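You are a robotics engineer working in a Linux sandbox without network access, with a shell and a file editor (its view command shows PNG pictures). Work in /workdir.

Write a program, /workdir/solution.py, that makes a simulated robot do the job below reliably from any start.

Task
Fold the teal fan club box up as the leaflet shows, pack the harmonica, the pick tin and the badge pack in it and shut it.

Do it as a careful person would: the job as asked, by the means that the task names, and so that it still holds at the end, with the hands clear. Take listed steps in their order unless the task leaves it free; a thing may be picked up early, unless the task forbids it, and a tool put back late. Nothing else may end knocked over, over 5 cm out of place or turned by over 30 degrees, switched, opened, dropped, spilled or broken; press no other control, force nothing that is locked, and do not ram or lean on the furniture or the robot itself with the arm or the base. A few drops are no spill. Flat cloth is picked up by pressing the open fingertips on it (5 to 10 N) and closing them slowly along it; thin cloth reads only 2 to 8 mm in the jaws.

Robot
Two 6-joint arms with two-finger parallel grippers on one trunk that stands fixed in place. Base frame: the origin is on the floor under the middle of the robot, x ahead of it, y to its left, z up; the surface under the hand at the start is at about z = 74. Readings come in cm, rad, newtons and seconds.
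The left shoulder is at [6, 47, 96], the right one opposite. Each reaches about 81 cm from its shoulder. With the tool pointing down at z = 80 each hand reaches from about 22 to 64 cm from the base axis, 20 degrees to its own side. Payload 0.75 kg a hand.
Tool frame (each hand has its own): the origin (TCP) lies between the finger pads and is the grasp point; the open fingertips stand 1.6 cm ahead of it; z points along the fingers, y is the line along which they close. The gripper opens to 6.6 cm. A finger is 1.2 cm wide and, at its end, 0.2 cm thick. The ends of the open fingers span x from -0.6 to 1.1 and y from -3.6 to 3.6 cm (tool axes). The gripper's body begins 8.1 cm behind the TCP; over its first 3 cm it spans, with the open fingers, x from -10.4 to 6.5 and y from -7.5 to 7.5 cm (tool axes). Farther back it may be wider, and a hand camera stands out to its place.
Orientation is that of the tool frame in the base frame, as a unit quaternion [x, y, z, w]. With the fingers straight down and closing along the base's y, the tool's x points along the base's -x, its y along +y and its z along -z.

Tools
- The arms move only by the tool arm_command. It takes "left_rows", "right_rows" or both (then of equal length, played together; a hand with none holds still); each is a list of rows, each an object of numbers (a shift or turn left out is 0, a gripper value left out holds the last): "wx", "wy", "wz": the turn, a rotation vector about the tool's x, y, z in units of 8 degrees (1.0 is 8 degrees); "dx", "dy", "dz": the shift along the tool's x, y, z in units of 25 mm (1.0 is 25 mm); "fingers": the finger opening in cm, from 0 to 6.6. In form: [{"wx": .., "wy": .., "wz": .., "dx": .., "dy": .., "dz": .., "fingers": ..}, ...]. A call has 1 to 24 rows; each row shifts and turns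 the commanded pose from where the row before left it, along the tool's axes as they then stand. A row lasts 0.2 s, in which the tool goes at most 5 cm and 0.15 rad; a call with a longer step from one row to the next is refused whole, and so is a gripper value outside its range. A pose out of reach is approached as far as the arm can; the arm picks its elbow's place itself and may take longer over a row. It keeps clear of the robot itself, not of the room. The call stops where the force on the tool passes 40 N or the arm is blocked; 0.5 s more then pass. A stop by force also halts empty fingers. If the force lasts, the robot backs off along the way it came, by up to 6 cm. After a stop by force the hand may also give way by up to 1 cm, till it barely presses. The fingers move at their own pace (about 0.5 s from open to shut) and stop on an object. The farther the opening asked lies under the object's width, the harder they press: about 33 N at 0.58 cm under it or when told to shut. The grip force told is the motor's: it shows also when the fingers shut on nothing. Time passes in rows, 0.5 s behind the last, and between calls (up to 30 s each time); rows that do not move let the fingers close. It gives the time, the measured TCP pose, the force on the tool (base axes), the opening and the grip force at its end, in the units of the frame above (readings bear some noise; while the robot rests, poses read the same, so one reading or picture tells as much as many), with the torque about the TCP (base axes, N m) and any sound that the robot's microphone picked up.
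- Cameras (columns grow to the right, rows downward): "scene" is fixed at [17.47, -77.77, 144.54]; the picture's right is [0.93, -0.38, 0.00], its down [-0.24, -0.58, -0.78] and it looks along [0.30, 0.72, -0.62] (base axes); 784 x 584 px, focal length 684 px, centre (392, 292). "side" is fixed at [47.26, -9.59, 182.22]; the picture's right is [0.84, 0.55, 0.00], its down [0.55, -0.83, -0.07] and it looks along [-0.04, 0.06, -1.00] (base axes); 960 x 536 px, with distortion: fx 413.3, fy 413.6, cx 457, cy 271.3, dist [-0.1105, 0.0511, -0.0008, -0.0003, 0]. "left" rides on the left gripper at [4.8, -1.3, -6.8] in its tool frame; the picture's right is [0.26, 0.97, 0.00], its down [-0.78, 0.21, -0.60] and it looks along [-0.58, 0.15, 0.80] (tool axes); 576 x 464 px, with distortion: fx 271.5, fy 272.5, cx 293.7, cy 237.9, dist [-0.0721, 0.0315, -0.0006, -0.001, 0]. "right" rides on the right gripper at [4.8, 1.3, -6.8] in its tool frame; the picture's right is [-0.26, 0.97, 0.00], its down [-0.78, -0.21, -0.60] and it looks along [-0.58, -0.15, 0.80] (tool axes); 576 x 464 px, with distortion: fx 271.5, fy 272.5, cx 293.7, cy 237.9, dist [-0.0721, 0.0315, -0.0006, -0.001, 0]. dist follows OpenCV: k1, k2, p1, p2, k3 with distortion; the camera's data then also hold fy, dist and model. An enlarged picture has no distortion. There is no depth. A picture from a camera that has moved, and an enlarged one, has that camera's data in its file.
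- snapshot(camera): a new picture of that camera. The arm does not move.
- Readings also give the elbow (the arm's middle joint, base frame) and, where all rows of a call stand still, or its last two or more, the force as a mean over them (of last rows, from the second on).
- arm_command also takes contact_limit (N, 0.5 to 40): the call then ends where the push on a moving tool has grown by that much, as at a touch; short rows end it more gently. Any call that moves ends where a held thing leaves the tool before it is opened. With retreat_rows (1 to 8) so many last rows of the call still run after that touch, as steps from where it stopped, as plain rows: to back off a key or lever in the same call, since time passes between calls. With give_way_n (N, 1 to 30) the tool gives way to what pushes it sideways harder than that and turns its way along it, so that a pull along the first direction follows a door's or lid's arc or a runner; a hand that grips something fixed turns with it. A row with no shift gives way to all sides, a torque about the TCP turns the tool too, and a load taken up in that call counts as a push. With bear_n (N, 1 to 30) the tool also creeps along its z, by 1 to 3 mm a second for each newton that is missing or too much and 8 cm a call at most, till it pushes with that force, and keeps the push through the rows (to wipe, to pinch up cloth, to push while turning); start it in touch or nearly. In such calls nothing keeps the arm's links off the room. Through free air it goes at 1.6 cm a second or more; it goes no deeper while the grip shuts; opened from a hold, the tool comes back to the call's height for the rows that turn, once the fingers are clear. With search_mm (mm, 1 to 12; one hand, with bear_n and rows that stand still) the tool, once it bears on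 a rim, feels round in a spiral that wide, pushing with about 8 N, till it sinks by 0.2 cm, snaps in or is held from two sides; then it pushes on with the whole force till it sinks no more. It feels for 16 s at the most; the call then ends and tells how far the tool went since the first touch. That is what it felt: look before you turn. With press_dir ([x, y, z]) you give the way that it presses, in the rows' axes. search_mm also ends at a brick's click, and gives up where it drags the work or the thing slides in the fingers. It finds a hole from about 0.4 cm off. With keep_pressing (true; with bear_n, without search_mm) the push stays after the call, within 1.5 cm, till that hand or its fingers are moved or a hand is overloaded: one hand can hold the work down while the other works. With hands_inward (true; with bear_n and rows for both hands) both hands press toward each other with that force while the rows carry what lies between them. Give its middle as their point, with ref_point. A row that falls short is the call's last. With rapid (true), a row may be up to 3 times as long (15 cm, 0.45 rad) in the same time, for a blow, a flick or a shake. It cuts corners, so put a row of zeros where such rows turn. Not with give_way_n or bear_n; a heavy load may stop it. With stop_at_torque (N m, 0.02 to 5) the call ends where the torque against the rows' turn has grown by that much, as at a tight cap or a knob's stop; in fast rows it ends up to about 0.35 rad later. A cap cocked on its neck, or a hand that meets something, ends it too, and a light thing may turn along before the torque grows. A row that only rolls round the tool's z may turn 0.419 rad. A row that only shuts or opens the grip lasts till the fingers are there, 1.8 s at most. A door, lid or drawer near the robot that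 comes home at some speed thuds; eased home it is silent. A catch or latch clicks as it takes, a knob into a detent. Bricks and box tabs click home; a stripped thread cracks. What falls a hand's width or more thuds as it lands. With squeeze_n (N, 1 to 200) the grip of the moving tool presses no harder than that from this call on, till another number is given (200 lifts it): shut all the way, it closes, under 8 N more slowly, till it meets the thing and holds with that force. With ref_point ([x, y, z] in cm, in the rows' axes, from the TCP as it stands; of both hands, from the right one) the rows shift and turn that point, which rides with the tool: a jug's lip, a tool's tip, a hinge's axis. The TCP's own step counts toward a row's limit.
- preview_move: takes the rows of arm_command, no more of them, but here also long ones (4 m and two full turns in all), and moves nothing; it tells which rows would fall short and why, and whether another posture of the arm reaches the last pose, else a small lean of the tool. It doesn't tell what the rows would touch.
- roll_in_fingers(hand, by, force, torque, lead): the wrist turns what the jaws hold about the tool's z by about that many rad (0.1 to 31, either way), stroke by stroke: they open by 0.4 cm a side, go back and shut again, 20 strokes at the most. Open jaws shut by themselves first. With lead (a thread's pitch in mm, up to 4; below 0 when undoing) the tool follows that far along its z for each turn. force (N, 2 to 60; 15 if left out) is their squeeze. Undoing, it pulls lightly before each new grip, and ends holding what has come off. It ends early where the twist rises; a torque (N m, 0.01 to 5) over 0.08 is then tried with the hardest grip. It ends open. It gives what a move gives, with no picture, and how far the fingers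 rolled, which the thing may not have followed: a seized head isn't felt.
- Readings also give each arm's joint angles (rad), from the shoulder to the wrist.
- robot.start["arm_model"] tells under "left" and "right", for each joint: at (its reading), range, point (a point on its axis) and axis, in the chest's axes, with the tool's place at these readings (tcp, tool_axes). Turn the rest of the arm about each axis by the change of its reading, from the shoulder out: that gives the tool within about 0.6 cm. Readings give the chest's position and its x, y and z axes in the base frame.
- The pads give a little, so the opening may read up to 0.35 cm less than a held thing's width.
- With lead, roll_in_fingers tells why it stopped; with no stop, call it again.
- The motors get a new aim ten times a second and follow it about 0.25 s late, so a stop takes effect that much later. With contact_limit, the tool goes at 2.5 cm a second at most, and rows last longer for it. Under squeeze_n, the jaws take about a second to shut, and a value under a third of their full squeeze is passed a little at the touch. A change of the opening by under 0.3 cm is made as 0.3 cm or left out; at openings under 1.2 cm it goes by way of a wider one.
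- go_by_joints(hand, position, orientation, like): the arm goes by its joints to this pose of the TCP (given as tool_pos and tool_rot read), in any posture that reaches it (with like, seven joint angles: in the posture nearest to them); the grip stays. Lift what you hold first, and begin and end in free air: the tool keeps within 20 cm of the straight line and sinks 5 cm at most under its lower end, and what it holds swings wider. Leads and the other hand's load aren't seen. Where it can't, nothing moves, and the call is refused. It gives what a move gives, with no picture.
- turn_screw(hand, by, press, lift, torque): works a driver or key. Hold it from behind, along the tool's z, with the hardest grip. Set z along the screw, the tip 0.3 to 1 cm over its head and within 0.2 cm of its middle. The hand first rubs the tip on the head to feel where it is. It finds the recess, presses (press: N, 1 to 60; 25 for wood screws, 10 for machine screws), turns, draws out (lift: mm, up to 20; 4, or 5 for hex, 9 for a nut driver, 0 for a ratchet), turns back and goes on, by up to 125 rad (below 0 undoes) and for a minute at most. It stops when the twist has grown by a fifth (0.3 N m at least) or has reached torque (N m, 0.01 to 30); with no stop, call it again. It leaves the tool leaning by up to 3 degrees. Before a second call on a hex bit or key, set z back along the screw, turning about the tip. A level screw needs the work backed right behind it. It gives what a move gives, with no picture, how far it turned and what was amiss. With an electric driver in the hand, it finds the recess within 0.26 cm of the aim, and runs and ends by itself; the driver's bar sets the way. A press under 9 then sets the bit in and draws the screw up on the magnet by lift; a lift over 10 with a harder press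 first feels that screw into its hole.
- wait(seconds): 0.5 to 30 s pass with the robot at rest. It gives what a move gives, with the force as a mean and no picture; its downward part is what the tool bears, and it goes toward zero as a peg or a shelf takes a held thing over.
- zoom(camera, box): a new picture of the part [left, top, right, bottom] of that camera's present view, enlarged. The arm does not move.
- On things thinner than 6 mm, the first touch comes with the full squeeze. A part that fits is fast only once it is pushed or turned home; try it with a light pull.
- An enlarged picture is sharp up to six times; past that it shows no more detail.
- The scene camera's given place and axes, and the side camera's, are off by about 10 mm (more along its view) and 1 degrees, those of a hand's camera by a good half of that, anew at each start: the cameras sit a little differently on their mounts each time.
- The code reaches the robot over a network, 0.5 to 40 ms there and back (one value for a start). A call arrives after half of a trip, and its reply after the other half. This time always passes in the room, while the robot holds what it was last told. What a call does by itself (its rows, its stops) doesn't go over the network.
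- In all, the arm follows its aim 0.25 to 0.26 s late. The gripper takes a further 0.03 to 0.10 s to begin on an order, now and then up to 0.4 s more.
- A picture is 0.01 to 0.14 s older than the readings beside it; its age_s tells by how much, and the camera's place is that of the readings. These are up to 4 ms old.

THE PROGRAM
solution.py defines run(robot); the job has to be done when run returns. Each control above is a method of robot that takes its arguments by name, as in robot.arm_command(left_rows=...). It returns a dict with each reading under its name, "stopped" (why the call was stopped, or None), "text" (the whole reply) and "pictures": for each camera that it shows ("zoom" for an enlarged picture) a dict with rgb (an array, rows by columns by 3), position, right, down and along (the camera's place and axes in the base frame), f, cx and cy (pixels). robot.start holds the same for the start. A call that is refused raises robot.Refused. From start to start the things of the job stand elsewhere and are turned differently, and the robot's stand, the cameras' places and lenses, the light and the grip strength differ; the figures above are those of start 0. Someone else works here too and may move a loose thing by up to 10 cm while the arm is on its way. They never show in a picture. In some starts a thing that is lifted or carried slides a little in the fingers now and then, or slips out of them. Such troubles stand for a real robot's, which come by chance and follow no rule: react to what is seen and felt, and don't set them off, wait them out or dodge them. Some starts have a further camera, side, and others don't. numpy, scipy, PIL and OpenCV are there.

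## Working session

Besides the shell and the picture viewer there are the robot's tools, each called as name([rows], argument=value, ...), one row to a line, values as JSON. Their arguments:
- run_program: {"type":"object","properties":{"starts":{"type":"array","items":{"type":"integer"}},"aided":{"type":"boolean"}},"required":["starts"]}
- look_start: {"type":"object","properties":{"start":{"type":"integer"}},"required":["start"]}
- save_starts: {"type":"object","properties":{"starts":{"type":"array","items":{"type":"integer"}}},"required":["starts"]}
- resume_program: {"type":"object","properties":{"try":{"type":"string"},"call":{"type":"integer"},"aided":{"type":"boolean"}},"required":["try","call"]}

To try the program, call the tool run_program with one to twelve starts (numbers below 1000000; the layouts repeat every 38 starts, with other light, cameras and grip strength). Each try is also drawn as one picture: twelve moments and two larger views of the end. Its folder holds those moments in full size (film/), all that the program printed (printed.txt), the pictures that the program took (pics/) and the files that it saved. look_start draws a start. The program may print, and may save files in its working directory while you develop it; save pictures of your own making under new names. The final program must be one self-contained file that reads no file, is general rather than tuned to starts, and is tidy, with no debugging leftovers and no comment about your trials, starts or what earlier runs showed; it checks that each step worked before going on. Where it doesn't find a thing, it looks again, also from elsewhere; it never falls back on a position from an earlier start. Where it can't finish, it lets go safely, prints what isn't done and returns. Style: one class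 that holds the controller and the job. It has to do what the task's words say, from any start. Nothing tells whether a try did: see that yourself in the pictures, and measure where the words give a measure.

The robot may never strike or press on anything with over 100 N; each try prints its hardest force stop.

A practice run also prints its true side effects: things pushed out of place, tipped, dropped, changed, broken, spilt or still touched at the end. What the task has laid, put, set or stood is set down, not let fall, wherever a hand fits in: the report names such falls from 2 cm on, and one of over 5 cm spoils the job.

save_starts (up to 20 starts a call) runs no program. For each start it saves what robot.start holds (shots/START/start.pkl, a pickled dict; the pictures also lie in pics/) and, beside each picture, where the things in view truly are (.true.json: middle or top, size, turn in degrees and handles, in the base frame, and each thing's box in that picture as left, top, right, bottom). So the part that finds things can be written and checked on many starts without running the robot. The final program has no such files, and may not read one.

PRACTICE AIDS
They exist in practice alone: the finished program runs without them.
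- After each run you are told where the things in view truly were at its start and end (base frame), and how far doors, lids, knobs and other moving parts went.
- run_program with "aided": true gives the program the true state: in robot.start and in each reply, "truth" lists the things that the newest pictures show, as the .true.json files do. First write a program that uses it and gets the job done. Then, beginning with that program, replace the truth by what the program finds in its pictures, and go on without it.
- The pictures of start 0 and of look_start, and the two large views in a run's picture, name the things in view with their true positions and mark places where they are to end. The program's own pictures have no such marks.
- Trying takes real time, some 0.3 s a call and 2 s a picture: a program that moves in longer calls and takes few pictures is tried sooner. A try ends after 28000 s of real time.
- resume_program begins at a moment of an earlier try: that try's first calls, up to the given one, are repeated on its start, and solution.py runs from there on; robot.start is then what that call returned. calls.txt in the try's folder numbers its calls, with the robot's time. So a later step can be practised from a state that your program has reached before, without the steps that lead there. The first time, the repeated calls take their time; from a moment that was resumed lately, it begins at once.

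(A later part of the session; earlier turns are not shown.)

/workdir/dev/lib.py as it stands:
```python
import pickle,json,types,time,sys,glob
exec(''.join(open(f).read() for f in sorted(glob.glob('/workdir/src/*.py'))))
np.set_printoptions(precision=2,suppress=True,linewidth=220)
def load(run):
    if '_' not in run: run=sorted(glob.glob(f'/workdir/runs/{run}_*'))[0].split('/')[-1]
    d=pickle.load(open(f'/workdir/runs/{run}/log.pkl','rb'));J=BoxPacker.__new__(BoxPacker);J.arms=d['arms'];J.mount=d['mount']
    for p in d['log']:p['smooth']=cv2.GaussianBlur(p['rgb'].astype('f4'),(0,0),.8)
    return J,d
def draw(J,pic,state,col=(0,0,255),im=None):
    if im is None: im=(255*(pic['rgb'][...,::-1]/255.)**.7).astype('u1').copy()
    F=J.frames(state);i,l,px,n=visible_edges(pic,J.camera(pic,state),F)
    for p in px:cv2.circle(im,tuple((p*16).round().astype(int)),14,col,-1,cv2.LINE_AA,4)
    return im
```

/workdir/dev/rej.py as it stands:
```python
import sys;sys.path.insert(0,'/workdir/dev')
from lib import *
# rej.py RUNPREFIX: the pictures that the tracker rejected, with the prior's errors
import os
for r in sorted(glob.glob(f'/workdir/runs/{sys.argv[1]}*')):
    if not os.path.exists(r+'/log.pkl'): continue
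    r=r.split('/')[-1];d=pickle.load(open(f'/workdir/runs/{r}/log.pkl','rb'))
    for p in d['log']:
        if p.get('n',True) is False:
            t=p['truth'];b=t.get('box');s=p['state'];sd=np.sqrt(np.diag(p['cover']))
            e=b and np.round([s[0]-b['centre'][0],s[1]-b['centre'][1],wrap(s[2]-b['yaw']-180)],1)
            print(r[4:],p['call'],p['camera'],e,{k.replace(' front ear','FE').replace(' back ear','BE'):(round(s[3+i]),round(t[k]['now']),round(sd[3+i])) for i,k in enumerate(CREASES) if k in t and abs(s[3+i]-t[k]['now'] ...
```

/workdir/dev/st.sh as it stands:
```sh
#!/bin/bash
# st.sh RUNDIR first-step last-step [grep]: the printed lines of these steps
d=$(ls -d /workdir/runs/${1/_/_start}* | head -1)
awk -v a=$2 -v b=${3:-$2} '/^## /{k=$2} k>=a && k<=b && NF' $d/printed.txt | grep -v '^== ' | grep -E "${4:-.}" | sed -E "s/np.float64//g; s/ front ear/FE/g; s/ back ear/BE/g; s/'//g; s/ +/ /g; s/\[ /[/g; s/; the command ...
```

```bash
cd /workdir && for s in 0 8 12; do echo "start $s"; W=150 dev/st.sh 067_$s 7 7 | grep -vE '^ roll|^ est|left the tool|^ press (3|12)|^ over|^ straight' | sed -E 's/aim \[[^]]*\] //' | head -24; done; for s in 11 12 2; do echo; grep -E "^##|'top'" runs/067_start$s/printed.txt | sed -n '/## 8/,$p' | sed -E "s/^  ([a-z ]+ [0-9]+).*('top': [0-9.]+).*/\1 \2/" | cut -c1-60 | tr '\n' ';'; done
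```

```text
start 0
## 7 lock the front wall
 steered 402 (35.3,-11.5,-1,0) {near: 86.7,nearFE: 83.6} is [-8.77 7.53 2.28] F [-3 -6 5.] w 0.19 30.4
 pinched 463 (36.1,-11.3,0,0) {top: 21.9,inner: 68.3,near: 80.4,far: 80.4,farFE: 125.3} is [-2.8 7.36 5.81] F [-2 -1 20.] w 1.41 
 press 20 478 (36.1,-11.3,0,0) {front: 94.1,top: 31.7,inner: 58.9,nearFE: 128.0} is [6.82 7.98 5.85] F [4 6 35.] w 0.0 19.4
 STOPPED call 480 stopped in row 4 (left hand): the force on the tool passed its limit at 43 N 
 stroke 1.0 481 (36.4,-11.5,2,0) {top: 83.3,inner: -1.1,near: 84.6,nearFE: 132.1,far: 84.6,farFE: 131.6} is [-2.43 7.26 5.52] F 
 stroke -0.3 483 (36.4,-11.5,1,0) {front: 91.7,top: 80.1,inner: 4.5,nearFE: 130.6} is [-2.44 7.33 5.5 ] F [2 -6 20.] w 0.04 0.9
 STOPPED call 484 stopped in row 5 (left hand): the force on the tool passed its limit at 40 N 
 stroke 1.2 485 (36.4,-11.5,1,0) {inner: 6.0} is [-2.4 7.25 5.53] F [-3 4 7.] w 0.02 0.7
 STOPPED call 486 stopped in row 5 (right hand): the force on the tool passed its limit at 40 N 
 shove 487 (36.4,-11.6,2,0) is [6.87 7.94 5.52] F [3 0 5.] w 0.0 0.1
 pinched 491 (36.5,-11.6,2,0) {front: 88.5,top: 87.6,near: 89.4,nearFE: 106.7,far: 89.8,farFE: 115.2} is [-2.43 7.37 5.39] F [0 
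 press 20 506 (36.5,-11.6,2,0) is [6.92 7.53 5.22] F [-9 -1 26.] w 0.0 20.4
 STOPPED call 508 stopped in row 4 (left hand): the force on the tool passed its limit at 40 N 
 stroke 1.0 509 (36.5,-11.6,2,0) {top: 93.9,inner: 2.5,nearFE: 98.1} is [-2.79 7.52 5.38] F [-3 3 6.] w 0.02 0.4
 stroke -0.3 511 (36.5,-11.6,2,0) {top: 92.4,inner: 4.9,nearFE: 96.2} is [-2.81 7.48 5.32] F [3 -5 21.] w 0.02 0.6
 STOPPED call 512 stopped in row 5 (left hand): the force on the tool passed its limit at 40 N 
 stroke 1.2 513 (36.5,-11.7,2,0) {nearFE: 93.7} is [-2.78 7.48 5.38] F [-2 3 5.] w 0.02 1.2
 STOPPED call 514 stopped in row 4 (right hand): the force on the tool passed its limit at 44 N 
 shove 515 (36.5,-11.7,2,0) {top: 89,inner: 9.9,near: 89,nearFE: 90.3} is [6.91 7.55 5.32] F [4 3 5.] w 0.0 20.6
 pinched 519 (36.1,-8.3,0,0) {top: 95.3,inner: 48.7,far: 89.8,farFE: 89.5} is [-3.68 8.68 2.25] F [1 -1 3.] w 0.0 0.1
lock the front wall: the right hand cannot reach [43.1 -0.1 82.6]
 hitch 523 (36.1,-8.3,0,0) {inner: 50.7} is [7.45 -0.34 7.92] F [2 0 -3.] w 0.0 19.0
 recovered 541 (35.1,-4.3,-1,0) {front: 54.4,top: 57.1,inner: 19.2,near: 84.5,nearFE: 83.6,far: 82.9,farFE: 83.7} is [-0.12 5.89
start 8
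## 7 lock the front wall
 steered 399 (35.1,-11.5,0,0) {front: 45.2,near: 86.2,nearFE: 83.1} is [-8.79 7.56 2.47] F [-3 -6 4.] w 0.18 31.0
 pinched 463 (35.5,-11.4,1,0) {top: 18.2,near: 81.9,far: 81.8} is [-2.92 7.33 5.79] F [-2 3 25.] w 1.7 7.4
 press 20 475 (35.6,-11.4,1,0) {top: 22.4,inner: 71.4} is [6.91 8.11 5.82] F [-9 -5 35.] w 0.0 12.3
 STOPPED call 477 stopped in row 3 (left hand): the force on the tool passed its limit at 40 N 
 stroke 1.0 478 (35.8,-11.5,2,0) {front: 91.9,top: 76.5,inner: 11.4,near: 86.2,nearFE: 130.8,far: 86.3,farFE: 130.2} is [-2.27 7
 stroke -0.3 480 (35.8,-11.5,2,0) {inner: 13.2} is [-2.27 7.26 5.51] F [1 -1 21.] w 1.22 3.3
 STOPPED call 481 stopped in row 4 (left hand): the force on the tool passed its limit at 40 N 
 stroke 1.2 482 (35.9,-11.6,2,0) {top: 73.5,inner: 16.1,nearFE: 126.3,farFE: 105.0} is [-2.19 7.24 5.59] F [-1 6 4.] w 1.17 1.1
 STOPPED call 483 stopped in row 4 (right hand): the force on the tool passed its limit at 40 N 
 shove 484 (35.9,-11.7,3,0) {front: 90.4,top: 77.2,inner: 12.4,farFE: 96.6} is [6.96 8 5.47] F [-4 -4 4.] w 0.0 0.0
 pinched 488 (36,-12,3,0) {front: 88,top: 97.6,inner: 28.9,near: 90.2,nearFE: 89.9,far: 90.2,farFE: 90.1} is [-2.15 7.2 5.2 ] F 
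 press 20 503 (35.9,-12,3,0) is [6.84 7.91 5.08] F [-7 -1 22.] w 0.0 18.1
 STOPPED call 505 stopped in row 5 (left hand): the force on the tool passed its limit at 40 N 
 stroke 1.0 506 (35.9,-12,2,0) {inner: 32.3} is [-2.87 7.52 5.12] F [-1 1 4.] w 0.0 0.1
 stroke -0.3 508 (35.5,-10.9,75.9,1,12) {inner: 51.8} is [-3.29 8.49 4.11] F [2 -2 6.] w 0.0 0.0
 stroke 1.2 510 (34.8,-7.8,-1,0) {top: 95.3} is [-3.58 9.24 1.19] F [-5 10 21.] w 0.0 0.1
 shove 512 (34.8,-7.8,-1,0) is [6.82 7.25 4.41] F [-7 1 30.] w 0.0 17.9
 pinched 516 (34.7,-6.6,-2,0) {top: 86.8,inner: 44.2} is [-3.63 9.37 1.95] F [2 -9 -2.] w 0.0 0.1
lock the front wall: the box is not as expected
 hitch 518 (34.7,-6.6,-2,0) is [7.19 2.86 7.59] F [11 7 -1.] w 6.58 0.0
 recovered 536 (34.3,-3.8,-3,0) {front: 54.1,top: 57.7,inner: 21.4,near: 82.3,nearFE: 82,far: 85.6,farFE: 84.3} is [-0.11 6.04 1
 steered 547 (34.8,-11.4,0,0) {near: 86.5,nearFE: 84.8} is [-7.34 -8.44 2.34] F [2 6 1.] w 0.18 33.4
 pinched 607 (34.8,-11.2,1,0) {top: 69.9,inner: 105.6} is [-3.47 8.45 2.41] F [0 2 2.] w 1.1 8.2
start 12
## 7 lock the front wall
 steered 395 (35.8,-11.7,-1,0) {near: 86.6,nearFE: 83.8} is [-8.93 7.61 2.28] F [-1 -3 1.] w 0.18 27.7
 pinched 452 (37,-11.6,-2,0) {top: 19.7,inner: 74.4,near: 82.3,nearFE: 123.4,far: 82.2} is [-2.84 7.37 5.68] F [-2 2 23.] w 1.58 
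 press 20 467 (37.1,-11.6,-1,0) {front: 93.1,top: 26.5,inner: 67.9,farFE: 121.9} is [6.77 8.1 5.78] F [-1 1 33.] w 0.0 18.9
 STOPPED call 469 stopped in row 3 (left hand): the force on the tool passed its limit at 40 N 
 stroke 1.0 470 (37.4,-11.9,1,0) {front: 91.2,top: 72.7,inner: 17.1,near: 86.2,nearFE: 127.4,far: 86.3,farFE: 124.2} is [-2.63 7
 stroke -0.3 472 (37.4,-11.9,1,0) {front: 88,inner: 20.3,nearFE: 121.3,farFE: 113.9} is [-2.65 7.36 5.48] F [0 4 20.] w 1.19 0.8
 STOPPED call 473 stopped in row 6 (left hand): the force on the tool passed its limit at 40 N 
 stroke 1.2 474 (37.5,-12,1,0) {front: 91.1,nearFE: 108.6,far: 89.4,farFE: 104.4} is [-2.61 6.98 5.52] F [-2 2 6.] w 1.19 1.2
 STOPPED call 475 stopped in row 4 (right hand): the force on the tool passed its limit at 40 N 
 shove 476 (37.5,-12,1,0) {front: 89.5,top: 81,near: 88.1,nearFE: 93.5,farFE: 93.7} is [6.66 8.09 5.44] F [-4 -3 4.] w 0.0 0.2
 pinched 480 (37.5,-12.3,74.4,1,2) {front: 87.1,top: 93.4,inner: 25.3,back: -2.2,nearFE: 89.4,farFE: 89.4} is [-2.53 7.23 5.21] 
 press 20 495 (37.6,-12.1,74.5,1,3) is [6.52 7.8 5.02] F [-13 -7 28.] w 0.0 8.6
 STOPPED call 497 stopped in row 6 (left hand): the force on the tool passed its limit at 40 N 
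 stroke 1.0 498 (37.2,-11.6,-2,1) {inner: 41.6,back: -0.7} is [-2.71 7.54 4.58] F [2 -3 0.] w 0.0 0.0
 stroke -0.3 500 (36.1,-8.8,-11,0) {top: 86.2,inner: 44.9} is [-3.61 8.9 3.17] F [1 -1 3.] w 0.0 0.0
 stroke 1.2 502 (36.1,-8,-11,0) {top: 92.2,inner: 53.5} is [-3.3 9.32 1.09] F [-4 6 18.] w 0.07 0.9
 shove 504 (36.1,-8,-11,0) is [6.64 7.19 4.32] F [6 9 31.] w 0.0 7.8
 pinched 508 (36.2,-6.5,-12,0) {front: 84.5,top: 79.4,inner: 41.2} is [-3.57 9.29 2.19] F [3 -9 -3.] w 0.0 0.1
lock the front wall: the box is not as expected
 hitch 510 (36.2,-6.5,-12,0) is [7.18 2.7 7.89] F [10 6 -3.] w 6.59 0.0
 recovered 528 (36.3,-4.1,-13,0) {front: 52.4,top: 57.6,inner: 23.1,near: 82.8,nearFE: 82.9,far: 84.5,farFE: 83.5} is [-0.18 6.
 steered 535 (35.9,-11.6,-1,0) {near: 86.7,nearFE: 84.7} is [-7.27 -9.78 2.3 ] F [1 7 -3.] w 0.18 33.4
 pinched 590 (36.6,-11.3,-2,0) {top: 73.3,inner: 98.4} is [-3.71 8.36 2.27] F [3 -7 -2.] w 1.37 10.0

## 8 fold the flap;## 9 fold the far wing;## 10 fold the near wing;## 11 raise the back wall;lifted 831 'top': 79.2;   est [ 34.9 -10.1   0.6] {'top': (93, 1), 'inner': (88, 2);## 12 pack the harmonica;   est [ 35.  -10.1  -0.1] {'top': (93, 1), 'inner': (87, 1);
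## 8 fold the flap;   est [ 41.  -13.1  -1.2] {'top': (92, 1), 'inner': (88, 2);## 9 fold the far wing;   est [ 40.8 -11.   -1. ] {'top': (92, 1), 'inner': (88, 2);   est [ 40.9 -10.9  -1.5] {'top': (93, 1), 'inner': (88, 2);   est [ 42.  -10.8   0.5] {'top': (93, 1), 'inner': (88, 2);   est [ 41.9 -10.9   0.8] {'top': (93, 1), 'inner': (88, 2);## 10 fold the near wing;   est [ 41.3 -10.8   0.3] {'top': (93, 1), 'inner': (88, 2);   est [ 41.7 -10.8   0.1] {'top': (93, 1), 'inner': (88, 2);   est [ 42.1 -10.6   1. ] {'top': (93, 1), 'inner': (88, 2);   est [ 40.6 -10.5  -0.3] {'top': (93, 1), 'inner': (88, 2);   est [ 41.7 -10.5  -0.8] {'top': (94, 1), 'inner': (88, 2);## 11 raise the back wall;   est [ 35.3 -10.1  -0.5] {'top': (94, 1), 'inner': (88, 2);## 12 pack the harmonica;   est [ 35.5 -10.   -0.6] {'top': (94, 1), 'inner': (88, 2);   est [ 35.6 -10.   -0.7] {'top': (94, 1), 'inner': (88, 2);   est [ 35.7 -10.3  -0.8] {'top': (94, 1), 'inner': (88, 2);
## 8 fold the flap;seen flap 519 'top': 89.9;## 9 fold the far wing;   est [ 41.7 -11.1  -1.1] {'top': (93, 1)};## 10 fold the near wing;   est [ 39.8 -10.7  -1.9] {'top': (93, 1)};   est [ 41.  -10.6  -1.5] {'top': (93, 1)};## 11 raise the back wall;lifted 700 'top': 87.7;   est [ 35.  -10.1  -0.4] {'top': (93, 1), 'inner': (88, 2);## 12 pack the harmonica;   est [ 35.3 -10.   -0.4] {'top': (93, 1), 'inner': (88, 2);
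```

```bash
cd /workdir && W=170 dev/st.sh 067_16 4 4 | head -20; python3 dev/rej.py 067 | cut -c1-170
```

```text
## 4 fold in theBEs
 ear 287 (39.8,-20,0,0) {near: 82.3,nearBE: 80.6} aim [-5.08 -4.78 11 ] is [-5.01 -4.78 10.89] F [-4 -3 1.] w 6.59 0.2
 est [39.4 -20.3 -0.6]
fold in theBEs: the box is not as expected
 hitch 290 (39.8,-20,0,0) aim [8.89 -12.56 8.78] is [8.98 -12.62 8.64] F [-5 0 2.] w 3.39 0.0
 recovered 306 (39.4,-18.2,0,0) aim [-0.03 -1.99 11.6 ] is [0.02 -2.01 11.54] F [1 1 2.] w 6.59 0.0
 est [38.8 -18.6 -0.2]
fold in theBEs: the box is not as expected
 hitch 331 (39.8,-19.6,1,0) {near: 84.9} aim [8.99 -12.5 8.77] is [8.96 -12.55 8.56] F [-3 -1 1.] w 3.39 0.1
 recovered 347 (39.2,-17.8,1,0) aim [-0.03 -1.99 11.6 ] is [0.02 -2 11.44] F [-1 0 2.] w 6.59 0.0
 est [38.7 -18.1 0.3]
fold in theBEs: the box is not as expected
 hitch 372 (39.7,-19.6,1,0) aim [9 -12.5 8.77] is [8.97 -12.62 8.61] F [-5 -0 2.] w 3.43 0.1
 recovered 390 (39.3,-17.9,1,0) aim [8.75 -13.38 11.6 ] is [8.71 -13.52 11.39] F [-6 -2 0.] w 6.59 0.0
 est [38.7 -18.3 1 ]
fold in theBEs: the box is not as expected
 hitch 415 (39.8,-19.6,1,0) {top: 1.5,far: 83.0} aim [8.94 -12.52 8.78] is [8.89 -12.66 8.52] F [-6 -0 2.] w 3.39 0.0
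Traceback (most recent call last):
 File "solution.py",line 1788,in run
 try: experiment(j)
start12 510 right [ 0.6 -5.1 13.7] {'front': (90, 84, 1), 'top': (51, 79, 2), 'inner': (122, 41, 2)}
start16 290 right [-0.4 -0.3 -0.6] {}
start16 331 right [-0.6 -0.1 -0.7] {}
start16 372 right [-0.5 -0.2 -0.3] {}
start16 415 right [-0.5 -0.1 -0.4] {}
start8 518 right [ 1.2 -5.1  5.3] {'front': (92, 87, 0), 'top': (52, 87, 2), 'inner': (122, 44, 2)}
```

```bash
cd /workdir && for s in 0 8 12 1 7; do echo "start $s"; W=190 dev/st.sh 067_$s 7 7 | grep -E '^ (roll|est|over|straight)' | sed -E 's/ F \[/ F[/' | head -7; done; python3 dev/show.py 067_16 290d 067_0 451 453 067_8 450
```

```text
start 0
 straight 420 (36,-11.3,-1,0) {front: 44.6,near: 84.7,nearFE: 81.5} aim [-7.71 -0.52 9.43] is [-7.58 -0.51 9.53] F[-0 1 -4.] w 3.0 0.1
 straight 433 (36,-11.3,-1,0) {far: 82.9} aim [7.8 -0.11 9.49] is [7.61 0.04 9.14] F[0 1 -3.] w 3.0 0.1
 est [35.9 -11 0.1] {inner: (25,1)}
 over 446 (36,-11.2,0,0) {front: 95.7,top: 14.6,inner: 52.5,near: 80.2,nearFE: 136,far: 77.3,farFE: 123.5} aim [-3.6 7.86 4.49] is [-3.09 8.18 4.71] F[-4 10 8.] w 4.16 0.0
 roll (8,88) 448 (36,-11.2,0,0) {top: 22.9,inner: 60.5,nearFE: 134.0} aim [-3.6 6.76 3.63] is [-2.92 7.01 3.88] F[-3 9 11.] w 5.28 1.2
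 roll (11,100) 450 (36,-11.2,0,0) {top: 24.8,near: 78.1,nearFE: 130.6} aim [-3.6 7.08 2.92] is [-2.82 6.86 3.96] F[-6 12 18.] w 5.3 1.5
 roll (35,120) 454 (36,-11.2,0,0) {top: 15.4,inner: 72.8,nearFE: 125.7} aim [-3.6 7.87 1.79] is [-2.84 6.67 4.84] F[-5 10 24.] w 3.55 23.9
start 8
 straight 416 (35.6,-11.3,0,0) {near: 82.4,nearFE: 80.1} aim [-7.66 -0.42 9.4 ] is [-7.59 -0.49 9.27] F[0 0 -4.] w 2.99 0.0
 straight 429 (35.3,-11.4,1,0) {far: 85.7} aim [7.92 -0.4 9.63] is [7.94 -0.39 9.51] F[1 1 -4.] w 3.01 0.1
 est [35.3 -11.2 0.9] {inner: (27,1)}
 over 444 (35.4,-11.3,1,0) {front: 95.2,top: 13.7,inner: 59.8,near: 78.3,nearFE: 122.3,far: 78.4,farFE: 123.5} aim [-3.6 7.86 4.49] is [-3.1 8.11 4.66] F[-3 9 7.] w 4.16 0.9
 roll (8,88) 446 (35.4,-11.3,1,0) {top: 17.4,inner: 69.5} aim [-3.6 6.76 3.63] is [-2.97 6.95 3.83] F[-3 8 10.] w 5.29 0.8
 roll (11,100) 448 (35.4,-11.3,1,0) {top: 19,nearFE: 124.2} aim [-3.6 7.08 2.92] is [-2.87 6.88 3.95] F[-5 11 18.] w 5.31 1.1
 roll (35,120) 454 (35.5,-11.3,1,0) {top: 14.9,inner: 76,near: 80.1,far: 80.0} aim [-3.6 7.87 1.79] is [-2.88 6.64 4.74] F[-6 14 28.] w 3.7 25.4
start 12
 straight 409 (36.7,-11.5,-1,0) {front: 46.5,near: 82.8} aim [-7.71 -0.42 9.31] is [-7.7 -0.49 9.16] F[-0 -0 -4.] w 2.99 0.0
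 straight 422 (36.9,-11.5,-2,0) {far: 84.5} aim [7.83 -0.27 9.89] is [7.74 -0.14 10.07] F[1 -0 -4.] w 3.02 0.0
 est [36.2 -11.3 -1.6] {farFE: (76,1)}
 over 433 (36.9,-11.5,-2,0) {front: 94.6,top: 14,inner: 55.2,near: 80.1,nearFE: 124.8,far: 79.3,farFE: 122.0} aim [-3.6 7.86 4.49] is [-3.05 8.12 4.73] F[-4 9 7.] w 4.18 0.0
 roll (8,88) 435 (36.9,-11.5,-2,0) {top: 22.5,inner: 65.1} aim [-3.6 6.76 3.63] is [-2.94 6.95 3.75] F[-3 7 10.] w 5.29 1.1
 roll (11,100) 437 (36.9,-11.5,-2,0) aim [-3.6 7.08 2.92] is [-2.85 6.87 3.8 ] F[-5 10 15.] w 5.33 1.6
 roll (35,120) 443 (36.9,-11.5,-2,0) {top: 15.7,inner: 75.9,nearFE: 121.9,farFE: 120.2} aim [-3.6 7.87 1.79] is [-2.82 6.65 4.61] F[-7 12 27.] w 3.71 24.9
start 1
 straight 417 (35.6,-11.5,-1,0) aim [-7.63 -0.56 9.26] is [-7.67 -0.75 9.11] F[0 0 -5.] w 2.99 0.1
 straight 430 (35.4,-11.4,-2,0) {nearFE: 80.5,far: 83.9} aim [7.74 -0.43 9.56] is [7.5 -0.33 9.35] F[0 1 -4.] w 2.99 0.0
 est [35.7 -11.2 -1.4] {nearFE: (89,1),farBE: (89,1)}
 over 444 (35.4,-11.3,-2,0) {front: 92.4,top: 13.9,inner: 62.4,near: 81,nearFE: 104.3,far: 82.1,farFE: 107.3} aim [-3.6 7.86 4.49] is [-3.12 7.95 4.7 ] F[-4 8 6.] w 4.18 0.1
 roll (8,88) 446 (35.4,-11.3,-2,0) {front: 90.7,inner: 86.4,nearFE: 91.8,farFE: 92.2} aim [-3.6 6.76 3.63] is [-3.25 7.03 3.34] F[-2 5 5.] w 5.29 1.0
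 roll (11,100) 448 (35.4,-11.3,-2,0) {inner: 97.2} aim [-3.6 7.08 2.92] is [-3.3 7.24 2.9 ] F[-2 4 6.] w 5.33 1.8
 roll (35,120) 458 (35.5,-11.3,-2,0) {top: 26.5,inner: 124,near: 86.3,nearFE: 89.6,far: 86.3,farFE: 89.6} aim [-3.6 7.87 1.79] is [-3.49 7.83 1.87] F[3 -5 5.] w 2.92 2.2
start 7
 straight 376 (34.9,-11.7,-1,0) aim [-7.61 -0.3 9.51] is [-7.6 -0.31 9.33] F[-1 1 -4.] w 3.0 0.1
 straight 388 (34.8,-11.6,-1,0) {near: 85.3,nearFE: 81.9,far: 84.3} aim [7.86 -0.44 9.37] is [7.72 -0.3 9.2 ] F[0 0 -4.] w 3.02 0.0
 est [35.5 -11.2 -0.7]
 over 401 (34.9,-11.5,-1,0) {front: 92.3,top: 13.9,inner: 64.4,near: 82.2,nearFE: 107.5,far: 82.7,farFE: 109.1} aim [-3.6 7.86 4.49] is [-2.9 8.04 4.67] F[-3 8 7.] w 4.18 0.2
 roll (8,88) 403 (34.9,-11.5,-1,0) {inner: 88.3,nearFE: 98.3,farFE: 99.0} aim [-3.6 6.76 3.63] is [-3.14 7.04 3.28] F[-2 5 5.] w 5.3 0.4
 roll (11,100) 405 (34.9,-11.5,-1,0) {front: 90.6,inner: 100.6,nearFE: 91.2,farFE: 91.2} aim [-3.6 7.08 2.92] is [-3.18 7.28 2.73] F[-2 3 5.] w 5.32 0.9
 roll (35,120) 413 (35,-11.4,-1,0) {top: 25.6,inner: 126.5,near: 86.6,far: 86.6} aim [-3.6 7.88 1.79] is [-3.57 7.86 1.7 ] F[0 -1 4.] w 2.82 3.2
```

View /tmp/a.png

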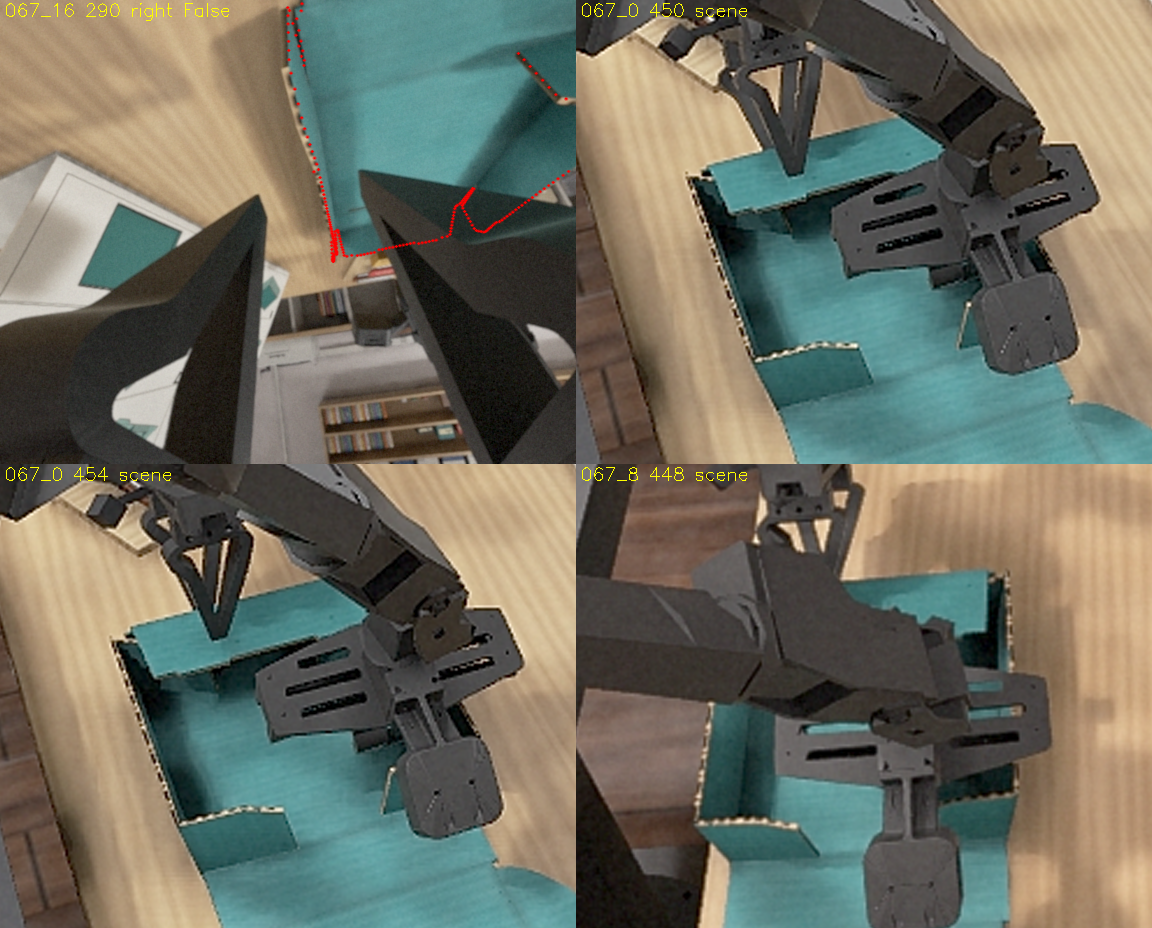

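```bash
cd /workdir && cat > /tmp/x.py <<'E'
import sys;sys.path.insert(0,'/workdir/dev')
from lib import *
import re
for s in (0,1,2,5,7,8,11,12,13,14,15):
    d=pickle.load(open(f'/workdir/runs/067_start{s}/log.pkl','rb'));txt=open(f'/workdir/runs/067_start{s}/printed.txt').read()
    ov=[int(x) for x in re.findall(r'  over (\d+)',txt)][0];last=0;o=[]
    b=[p['truth'] for p in d['log'] if p['call']<ov and 'inner' in p['truth'] and 'front' in p['truth']][-1];a=[p['truth'] for p in d['log'] if p['call']==ov][0]
    se=[int(x) for x in re.findall(r'  seated (\d+)',txt)]
    for p in d['log']:
        t=p['truth'].get('top')
        if t and se and p['call']>=se[0] and abs(t['now']-last)>1.5: last=t['now'];o.append((p['call'],round(last)))
    print(s,'before',[round(b[k]['now']) for k in('front','top','inner')],'over',[round(a[k]['now']) for k in('front','near front ear','far front ear') if k in a],'click',re.findall(r'NOTE call (\d+) heard',txt),re.findall(r'  (stroke [-.\d]+|shove|press \d+) %d'%(int(re.findall(r'NOTE call (\d+) heard',txt)[0])+1),txt),o)
E
python3 /tmp/x.py; W=170 dev/st.sh 067_11 7 7 | tail -9;  W=190 dev/st.sh 067_11 11 12 | head -24
```

```text
0 before [44, 1, 28] over [96, 136, 124] click ['680'] ['press 3'] [(691, 95)]
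1 before [40, 1, 32] over [92, 104, 107] click ['490'] ['press 20'] [(497, 94), (503, 92)]
2 before [44, 1, 31] over [93, 106, 117] click ['452'] [] [(457, 92), (519, 90), (700, 88)]
5 before [44, 1, 27] over [94, 119, 121] click ['461'] ['press 20'] [(468, 94), (493, 92), (710, 87)]
7 before [44, 1, 32] over [92, 108, 109] click ['445'] ['stroke 1.0'] [(451, 94)]
8 before [44, 1, 30] over [95, 122, 124] click ['677'] [] [(682, 94), (742, 92), (932, 87)]
11 before [44, 1, 33] over [93, 106, 113] click ['584'] ['stroke 1.0'] [(590, 94), (612, 92), (831, 79)]
12 before [46, 1, 29] over [95, 125, 122] click ['667'] ['stroke 1.2'] [(673, 83)]
13 before [44, 1, 44] over [91, 91, 91] click ['478'] ['press 20'] [(485, 93)]
14 before [45, 1, 32] over [92, 104, 108] click ['475'] [] [(480, 93), (486, 91)]
15 before [44, 1, 31] over [92, 102, 109] click ['452'] ['press 20'] [(459, 94), (469, 92)]
 STOPPED call 559 stopped in row 5 (left hand): the held thing left the tool
 pinched 567 (35.6,-10.9,0,0) {top: 56.4,inner: 120.8} aim [-3.4 8.35 2.7 ] is [-3.83 8.62 1.95] F [2 -6 -3.] w 0.98 5.8
 press 3 578 (35.6,-10.8,74.3,0,1) {top: 59.5} aim [6.8 8.12 5.1 ] is [6.81 8.09 5.51] F [-7 -7 11.] w 0.0 7.5
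 press 12 580 (35.6,-10.8,74.3,0,1) {near: 88,far: 88.0} aim [6.8 8.12 5.1 ] is [6.84 8.11 5.48] F [-4 -3 22.] w 0.0 7.3
 press 20 582 (35.6,-10.8,74.3,0,1) {inner: 118.8} aim [6.8 8.12 5.1 ] is [6.87 8.12 5.43] F [2 5 30.] w 0.0 7.3
 NOTE call 584 heard: click,click
 stroke 1.0 585 (35.7,-10.8,0,0) {top: 83.3,inner: 97.2} aim [-2.8 8.18 1.86] is [-3.5 8.51 1.34] F [-8 15 22.] w 0.9 7.3
 seated 590 (35.7,-10.8,0,0) {top: 93.9,inner: 86.6,near: 91.5,far: 89.7} aim [6.8 8.12 5 ] is [6.89 7.93 5.07] F [-7 -3 27.] w 0.0 7.5
 locked 602 (35.7,-10.8,0,0) {top: 92.4} aim [-5.53 -20.66 24.4 ] is [-5.58 -20.71 24.33] F [-2 -2 -2.] w 4.46 0.0
## 11 raise the back wall
 steered 806 (35,-9.5,74.5,1,2) aim [-14.39 0.58 2.35] is [-14.43 0.6 2.37] F [4 7 -0.] w 0.19 27.0
 lifted 831 (35.1,-9.9,0,0) {top: 79.2,inner: 99.9,back: 71.7,flap: 25.3,nearBE: 88,farBE: 88.1} aim [-2 -5.97 22.67] is [-2 -5.85 22.45] F [-3 -5 -2.] w 0.22 14.2
 back 840 (35.1,-9.8,1,0) {back: 30.9,lid: 15,flap: 58.4,nearBE: 82.7,farBE: 82.8} aim [0.03 -20.21 23.65] is [0.08 -20.21 23.76] F [6 3 1.] w 6.59 0.1
 est [34.9 -10.1 0.6] {top: (93,1),inner: (88,2),nearBE: (76,3)}
## 12 pack the harmonica
 harmonica at [50.57 18.02 73.84 72.28] 846 (35.1,-9.8,1,0) aim [16.72 26.82 9.3 ] is [16.84 26.93 8.99] F [-9 4 0.] w 6.59 0.1
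 harmonica at [50.73 18.03 74.28 72.28] 848 (35.1,-9.8,1,0) aim [15.93 28 5.8 ] is [15.95 28.14 5.58] F [0 -1 2.] w 6.59 0.0
 harmonica at [50.69 17.98 74.27 72.28] 852 (35.1,-9.8,1,0) aim [16.09 28 4 ] is [16.17 27.98 4.05] F [3 -2 -4.] w 6.59 0.0
 felt 75.18 857 (35.1,-9.8,1,0) aim [16.05 27.96 0.4 ] is [16.15 28.02 1.14] F [-8 4 13.] w 3.87 0.0
 gripped 860 (35.1,-9.8,1,0) {harmonica: (50.3,18.6,75.9,73,0)} aim [16.05 27.96 1.58] is [15.97 28.18 1.47] F [4 -3 0.] w 2.62 20.2
 over 871 (35.1,-9.8,1,0) {harmonica: (35,-14.1,82,-179,31)} aim [-0.5 -4.71 7.83] is [-0.51 -4.49 7.7 ] F [-0 -4 -3.] w 2.62 21.1
 down 873 (35.1,-9.8,1,0) {harmonica: (35.1,-14.3,75.8,-179,32)} aim [-0.5 -4.71 1.18] is [-0.31 -4.66 1.46] F [-3 9 6.] w 2.62 21.2
 harmonica lies at None 878 (35,-9.7,1,0) {harmonica: (35.1,-14.5,75.2,-179,0)} aim [-1.97 5.14 14 ] is [-2.08 5.16 13.75] F [-4 8 -1.] w 6.59 0.0
pack the harmonica: the harmonica does not lie in the box
 hitch 878 (35,-9.7,1,0) aim [-5.18 -21.81 24.31] is [-5.13 -21.83 24.35] F [1 1 0.] w 6.59 0.1
 recovered 890 (35,-9.7,1,0) aim [0 -1.97 11.6 ] is [0.13 -2.09 11.47] F [0 2 2.] w 6.59 0.0
 est [35 -10.1 -0.1] {top: (93,1),inner: (87,1)}
pack the harmonica: the harmonica is out of reach
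 hitch 898 (35,-9.7,1,0) aim [-5.17 -22.02 24.39] is [-5.15 -22.01 24.44] F [-1 -1 -1.] w 6.59 0.1
pack the harmonica: the left hand cannot reach [43.5 11.9 104.7]
 hitch 900 (35,-9.7,1,0) aim [-5.17 -22.02 24.39] is [-5.15 -22.01 24.45] F [-1 -0 -0.] w 6.59 0.1
pack the harmonica: the left hand cannot reach [43.5 11.9 104.7]
 hitch 902 (35,-9.7,1,0) aim [-5.17 -22.02 24.39] is [-5.14 -22.01 24.46] F [0 -0 -1.] w 6.59 0.0
```

```bash
cd /workdir && python3 dev/show.py 067_11 852 868 878d 067_2 750d; W=190 dev/st.sh 067_2 12 12 'lies|felt|over|down'; W=190 dev/st.sh 067_12 12 12 | cut -c1-130 | sed -n '6,22p'
```

```text
 felt 75.10 726 (34.4,-10.2,0,0) aim [14.02 29.63 0.4 ] is [14.15 29.44 1.06] F [-0 0 9.] w 4.0 0.3
 over 738 (34.4,-10.2,0,0) {harmonica: (33.7,-14.7,82.2,179,32)} aim [-0.5 -4.71 7.83] is [-0.63 -4.77 7.83] F [-1 1 -4.] w 2.63 21.1
 down 740 (34.4,-10.2,0,0) {harmonica: (33.8,-14.8,75.8,179,32)} aim [-0.5 -4.71 1.18] is [-0.51 -4.86 1.52] F [-4 9 5.] w 2.63 20.5
 harmonica lies at None 745 (34.4,-10.1,0,0) {harmonica: (33.8,-15,75.2,180,0)} aim [-1.9 5.16 14 ] is [-2 5.25 13.76] F [-4 10 -1.] w 6.59 0.0
 recovered 757 (34.4,-10.1,0,0) aim [0.1 -2.03 11.6 ] is [0.05 -2.02 11.52] F [0 1 2.] w 6.59 0.1
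 gripped 1039 (36.1,-10.3,-1,0) aim [4.08 30.5 1.17] is [4 30.55 1.04] F [3 -1 0.] w 2.63 20.4
 over 1049 (36.1,-10.3,-1,0) {harmonica: (35.6,-14.8,82.5,0,32)} aim [-0.5 -4.71 7.83] is [-0.44 -4.69 7.88] F [4 -8 -4.] w 2.63 2
 down 1051 (36.1,-10.3,-1,0) {harmonica: (35.6,-14.8,76,0,31)} aim [-0.5 -4.71 1.18] is [-0.51 -4.7 1.31] F [-2 6 2.] w 2.63 19.5
 harmonica lies at [19.95 28.82 74.15 0.72] 1056 (36.1,-10.2,-1,0) {harmonica: (35.6,-15.1,75.2,-2,0)} aim [-2.04 5.11 14 ] is [-2
pack the harmonica: the harmonica does not lie in the box
 hitch 1056 (36.1,-10.2,-1,0) aim [-5.24 -21.9 24.41] is [-5.23 -21.86 24.46] F [1 -0 -0.] w 6.59 0.1
 recovered 1068 (36.1,-10.2,-1,0) aim [0.14 -2.01 11.6 ] is [0.18 -1.99 11.41] F [0 1 3.] w 6.59 0.1
 est [35.5 -10 -0.6] {top: (94,1),inner: (88,2),far wing: (94,1)}
pack the harmonica: the harmonica is out of reach
 hitch 1072 (36.1,-10.2,-1,0) aim [-5.43 -22.23 24.33] is [-5.47 -22.24 24.35] F [-1 -1 -2.] w 6.59 0.0
 recovered 1084 (36.1,-10.2,-1,0) aim [0.12 -2 11.6 ] is [0.22 -2.13 11.45] F [0 -1 2.] w 6.59 0.0
 est [35.6 -10 -0.7] {top: (94,1),inner: (88,2),far wing: (94,1)}
 harmonica at [35.59 -14.81 73.72 178.4 ] 1103 (36.1,-10.2,-1,0) aim [-1.83 -4.54 9.8 ] is [-1.93 -4.53 9.57] F [-4 9 1.] w 6.59 0
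 harmonica at [35.46 -15.03 73.72 181.4 ] 1105 (36.1,-10.2,-1,0) aim [0.09 -4.55 6.3 ] is [0.28 -4.33 6.05] F [0 -1 3.] w 6.59 0.1
 harmonica at [35.49 -14.75 73.84 178.4 ] 1110 (36.1,-10.2,-1,0) aim [-0.06 -4.78 4.5 ] is [0.03 -4.78 4.62] F [6 -13 -4.] w 6.59 
 felt 74.59 1116 (36.2,-10.4,-1,0) aim [-0.02 -4.5 0.3 ] is [0.03 -4.63 1.04] F [-5 9 10.] w 4.0 0.0
 gripped 1119 (36.2,-10.5,-1,0) {harmonica: (35.7,-17.4,75.2,-3,0)} aim [-0.02 -4.5 1.49] is [0.1 -4.78 2.25] F [1 -5 -2.] w 0.0 1
```

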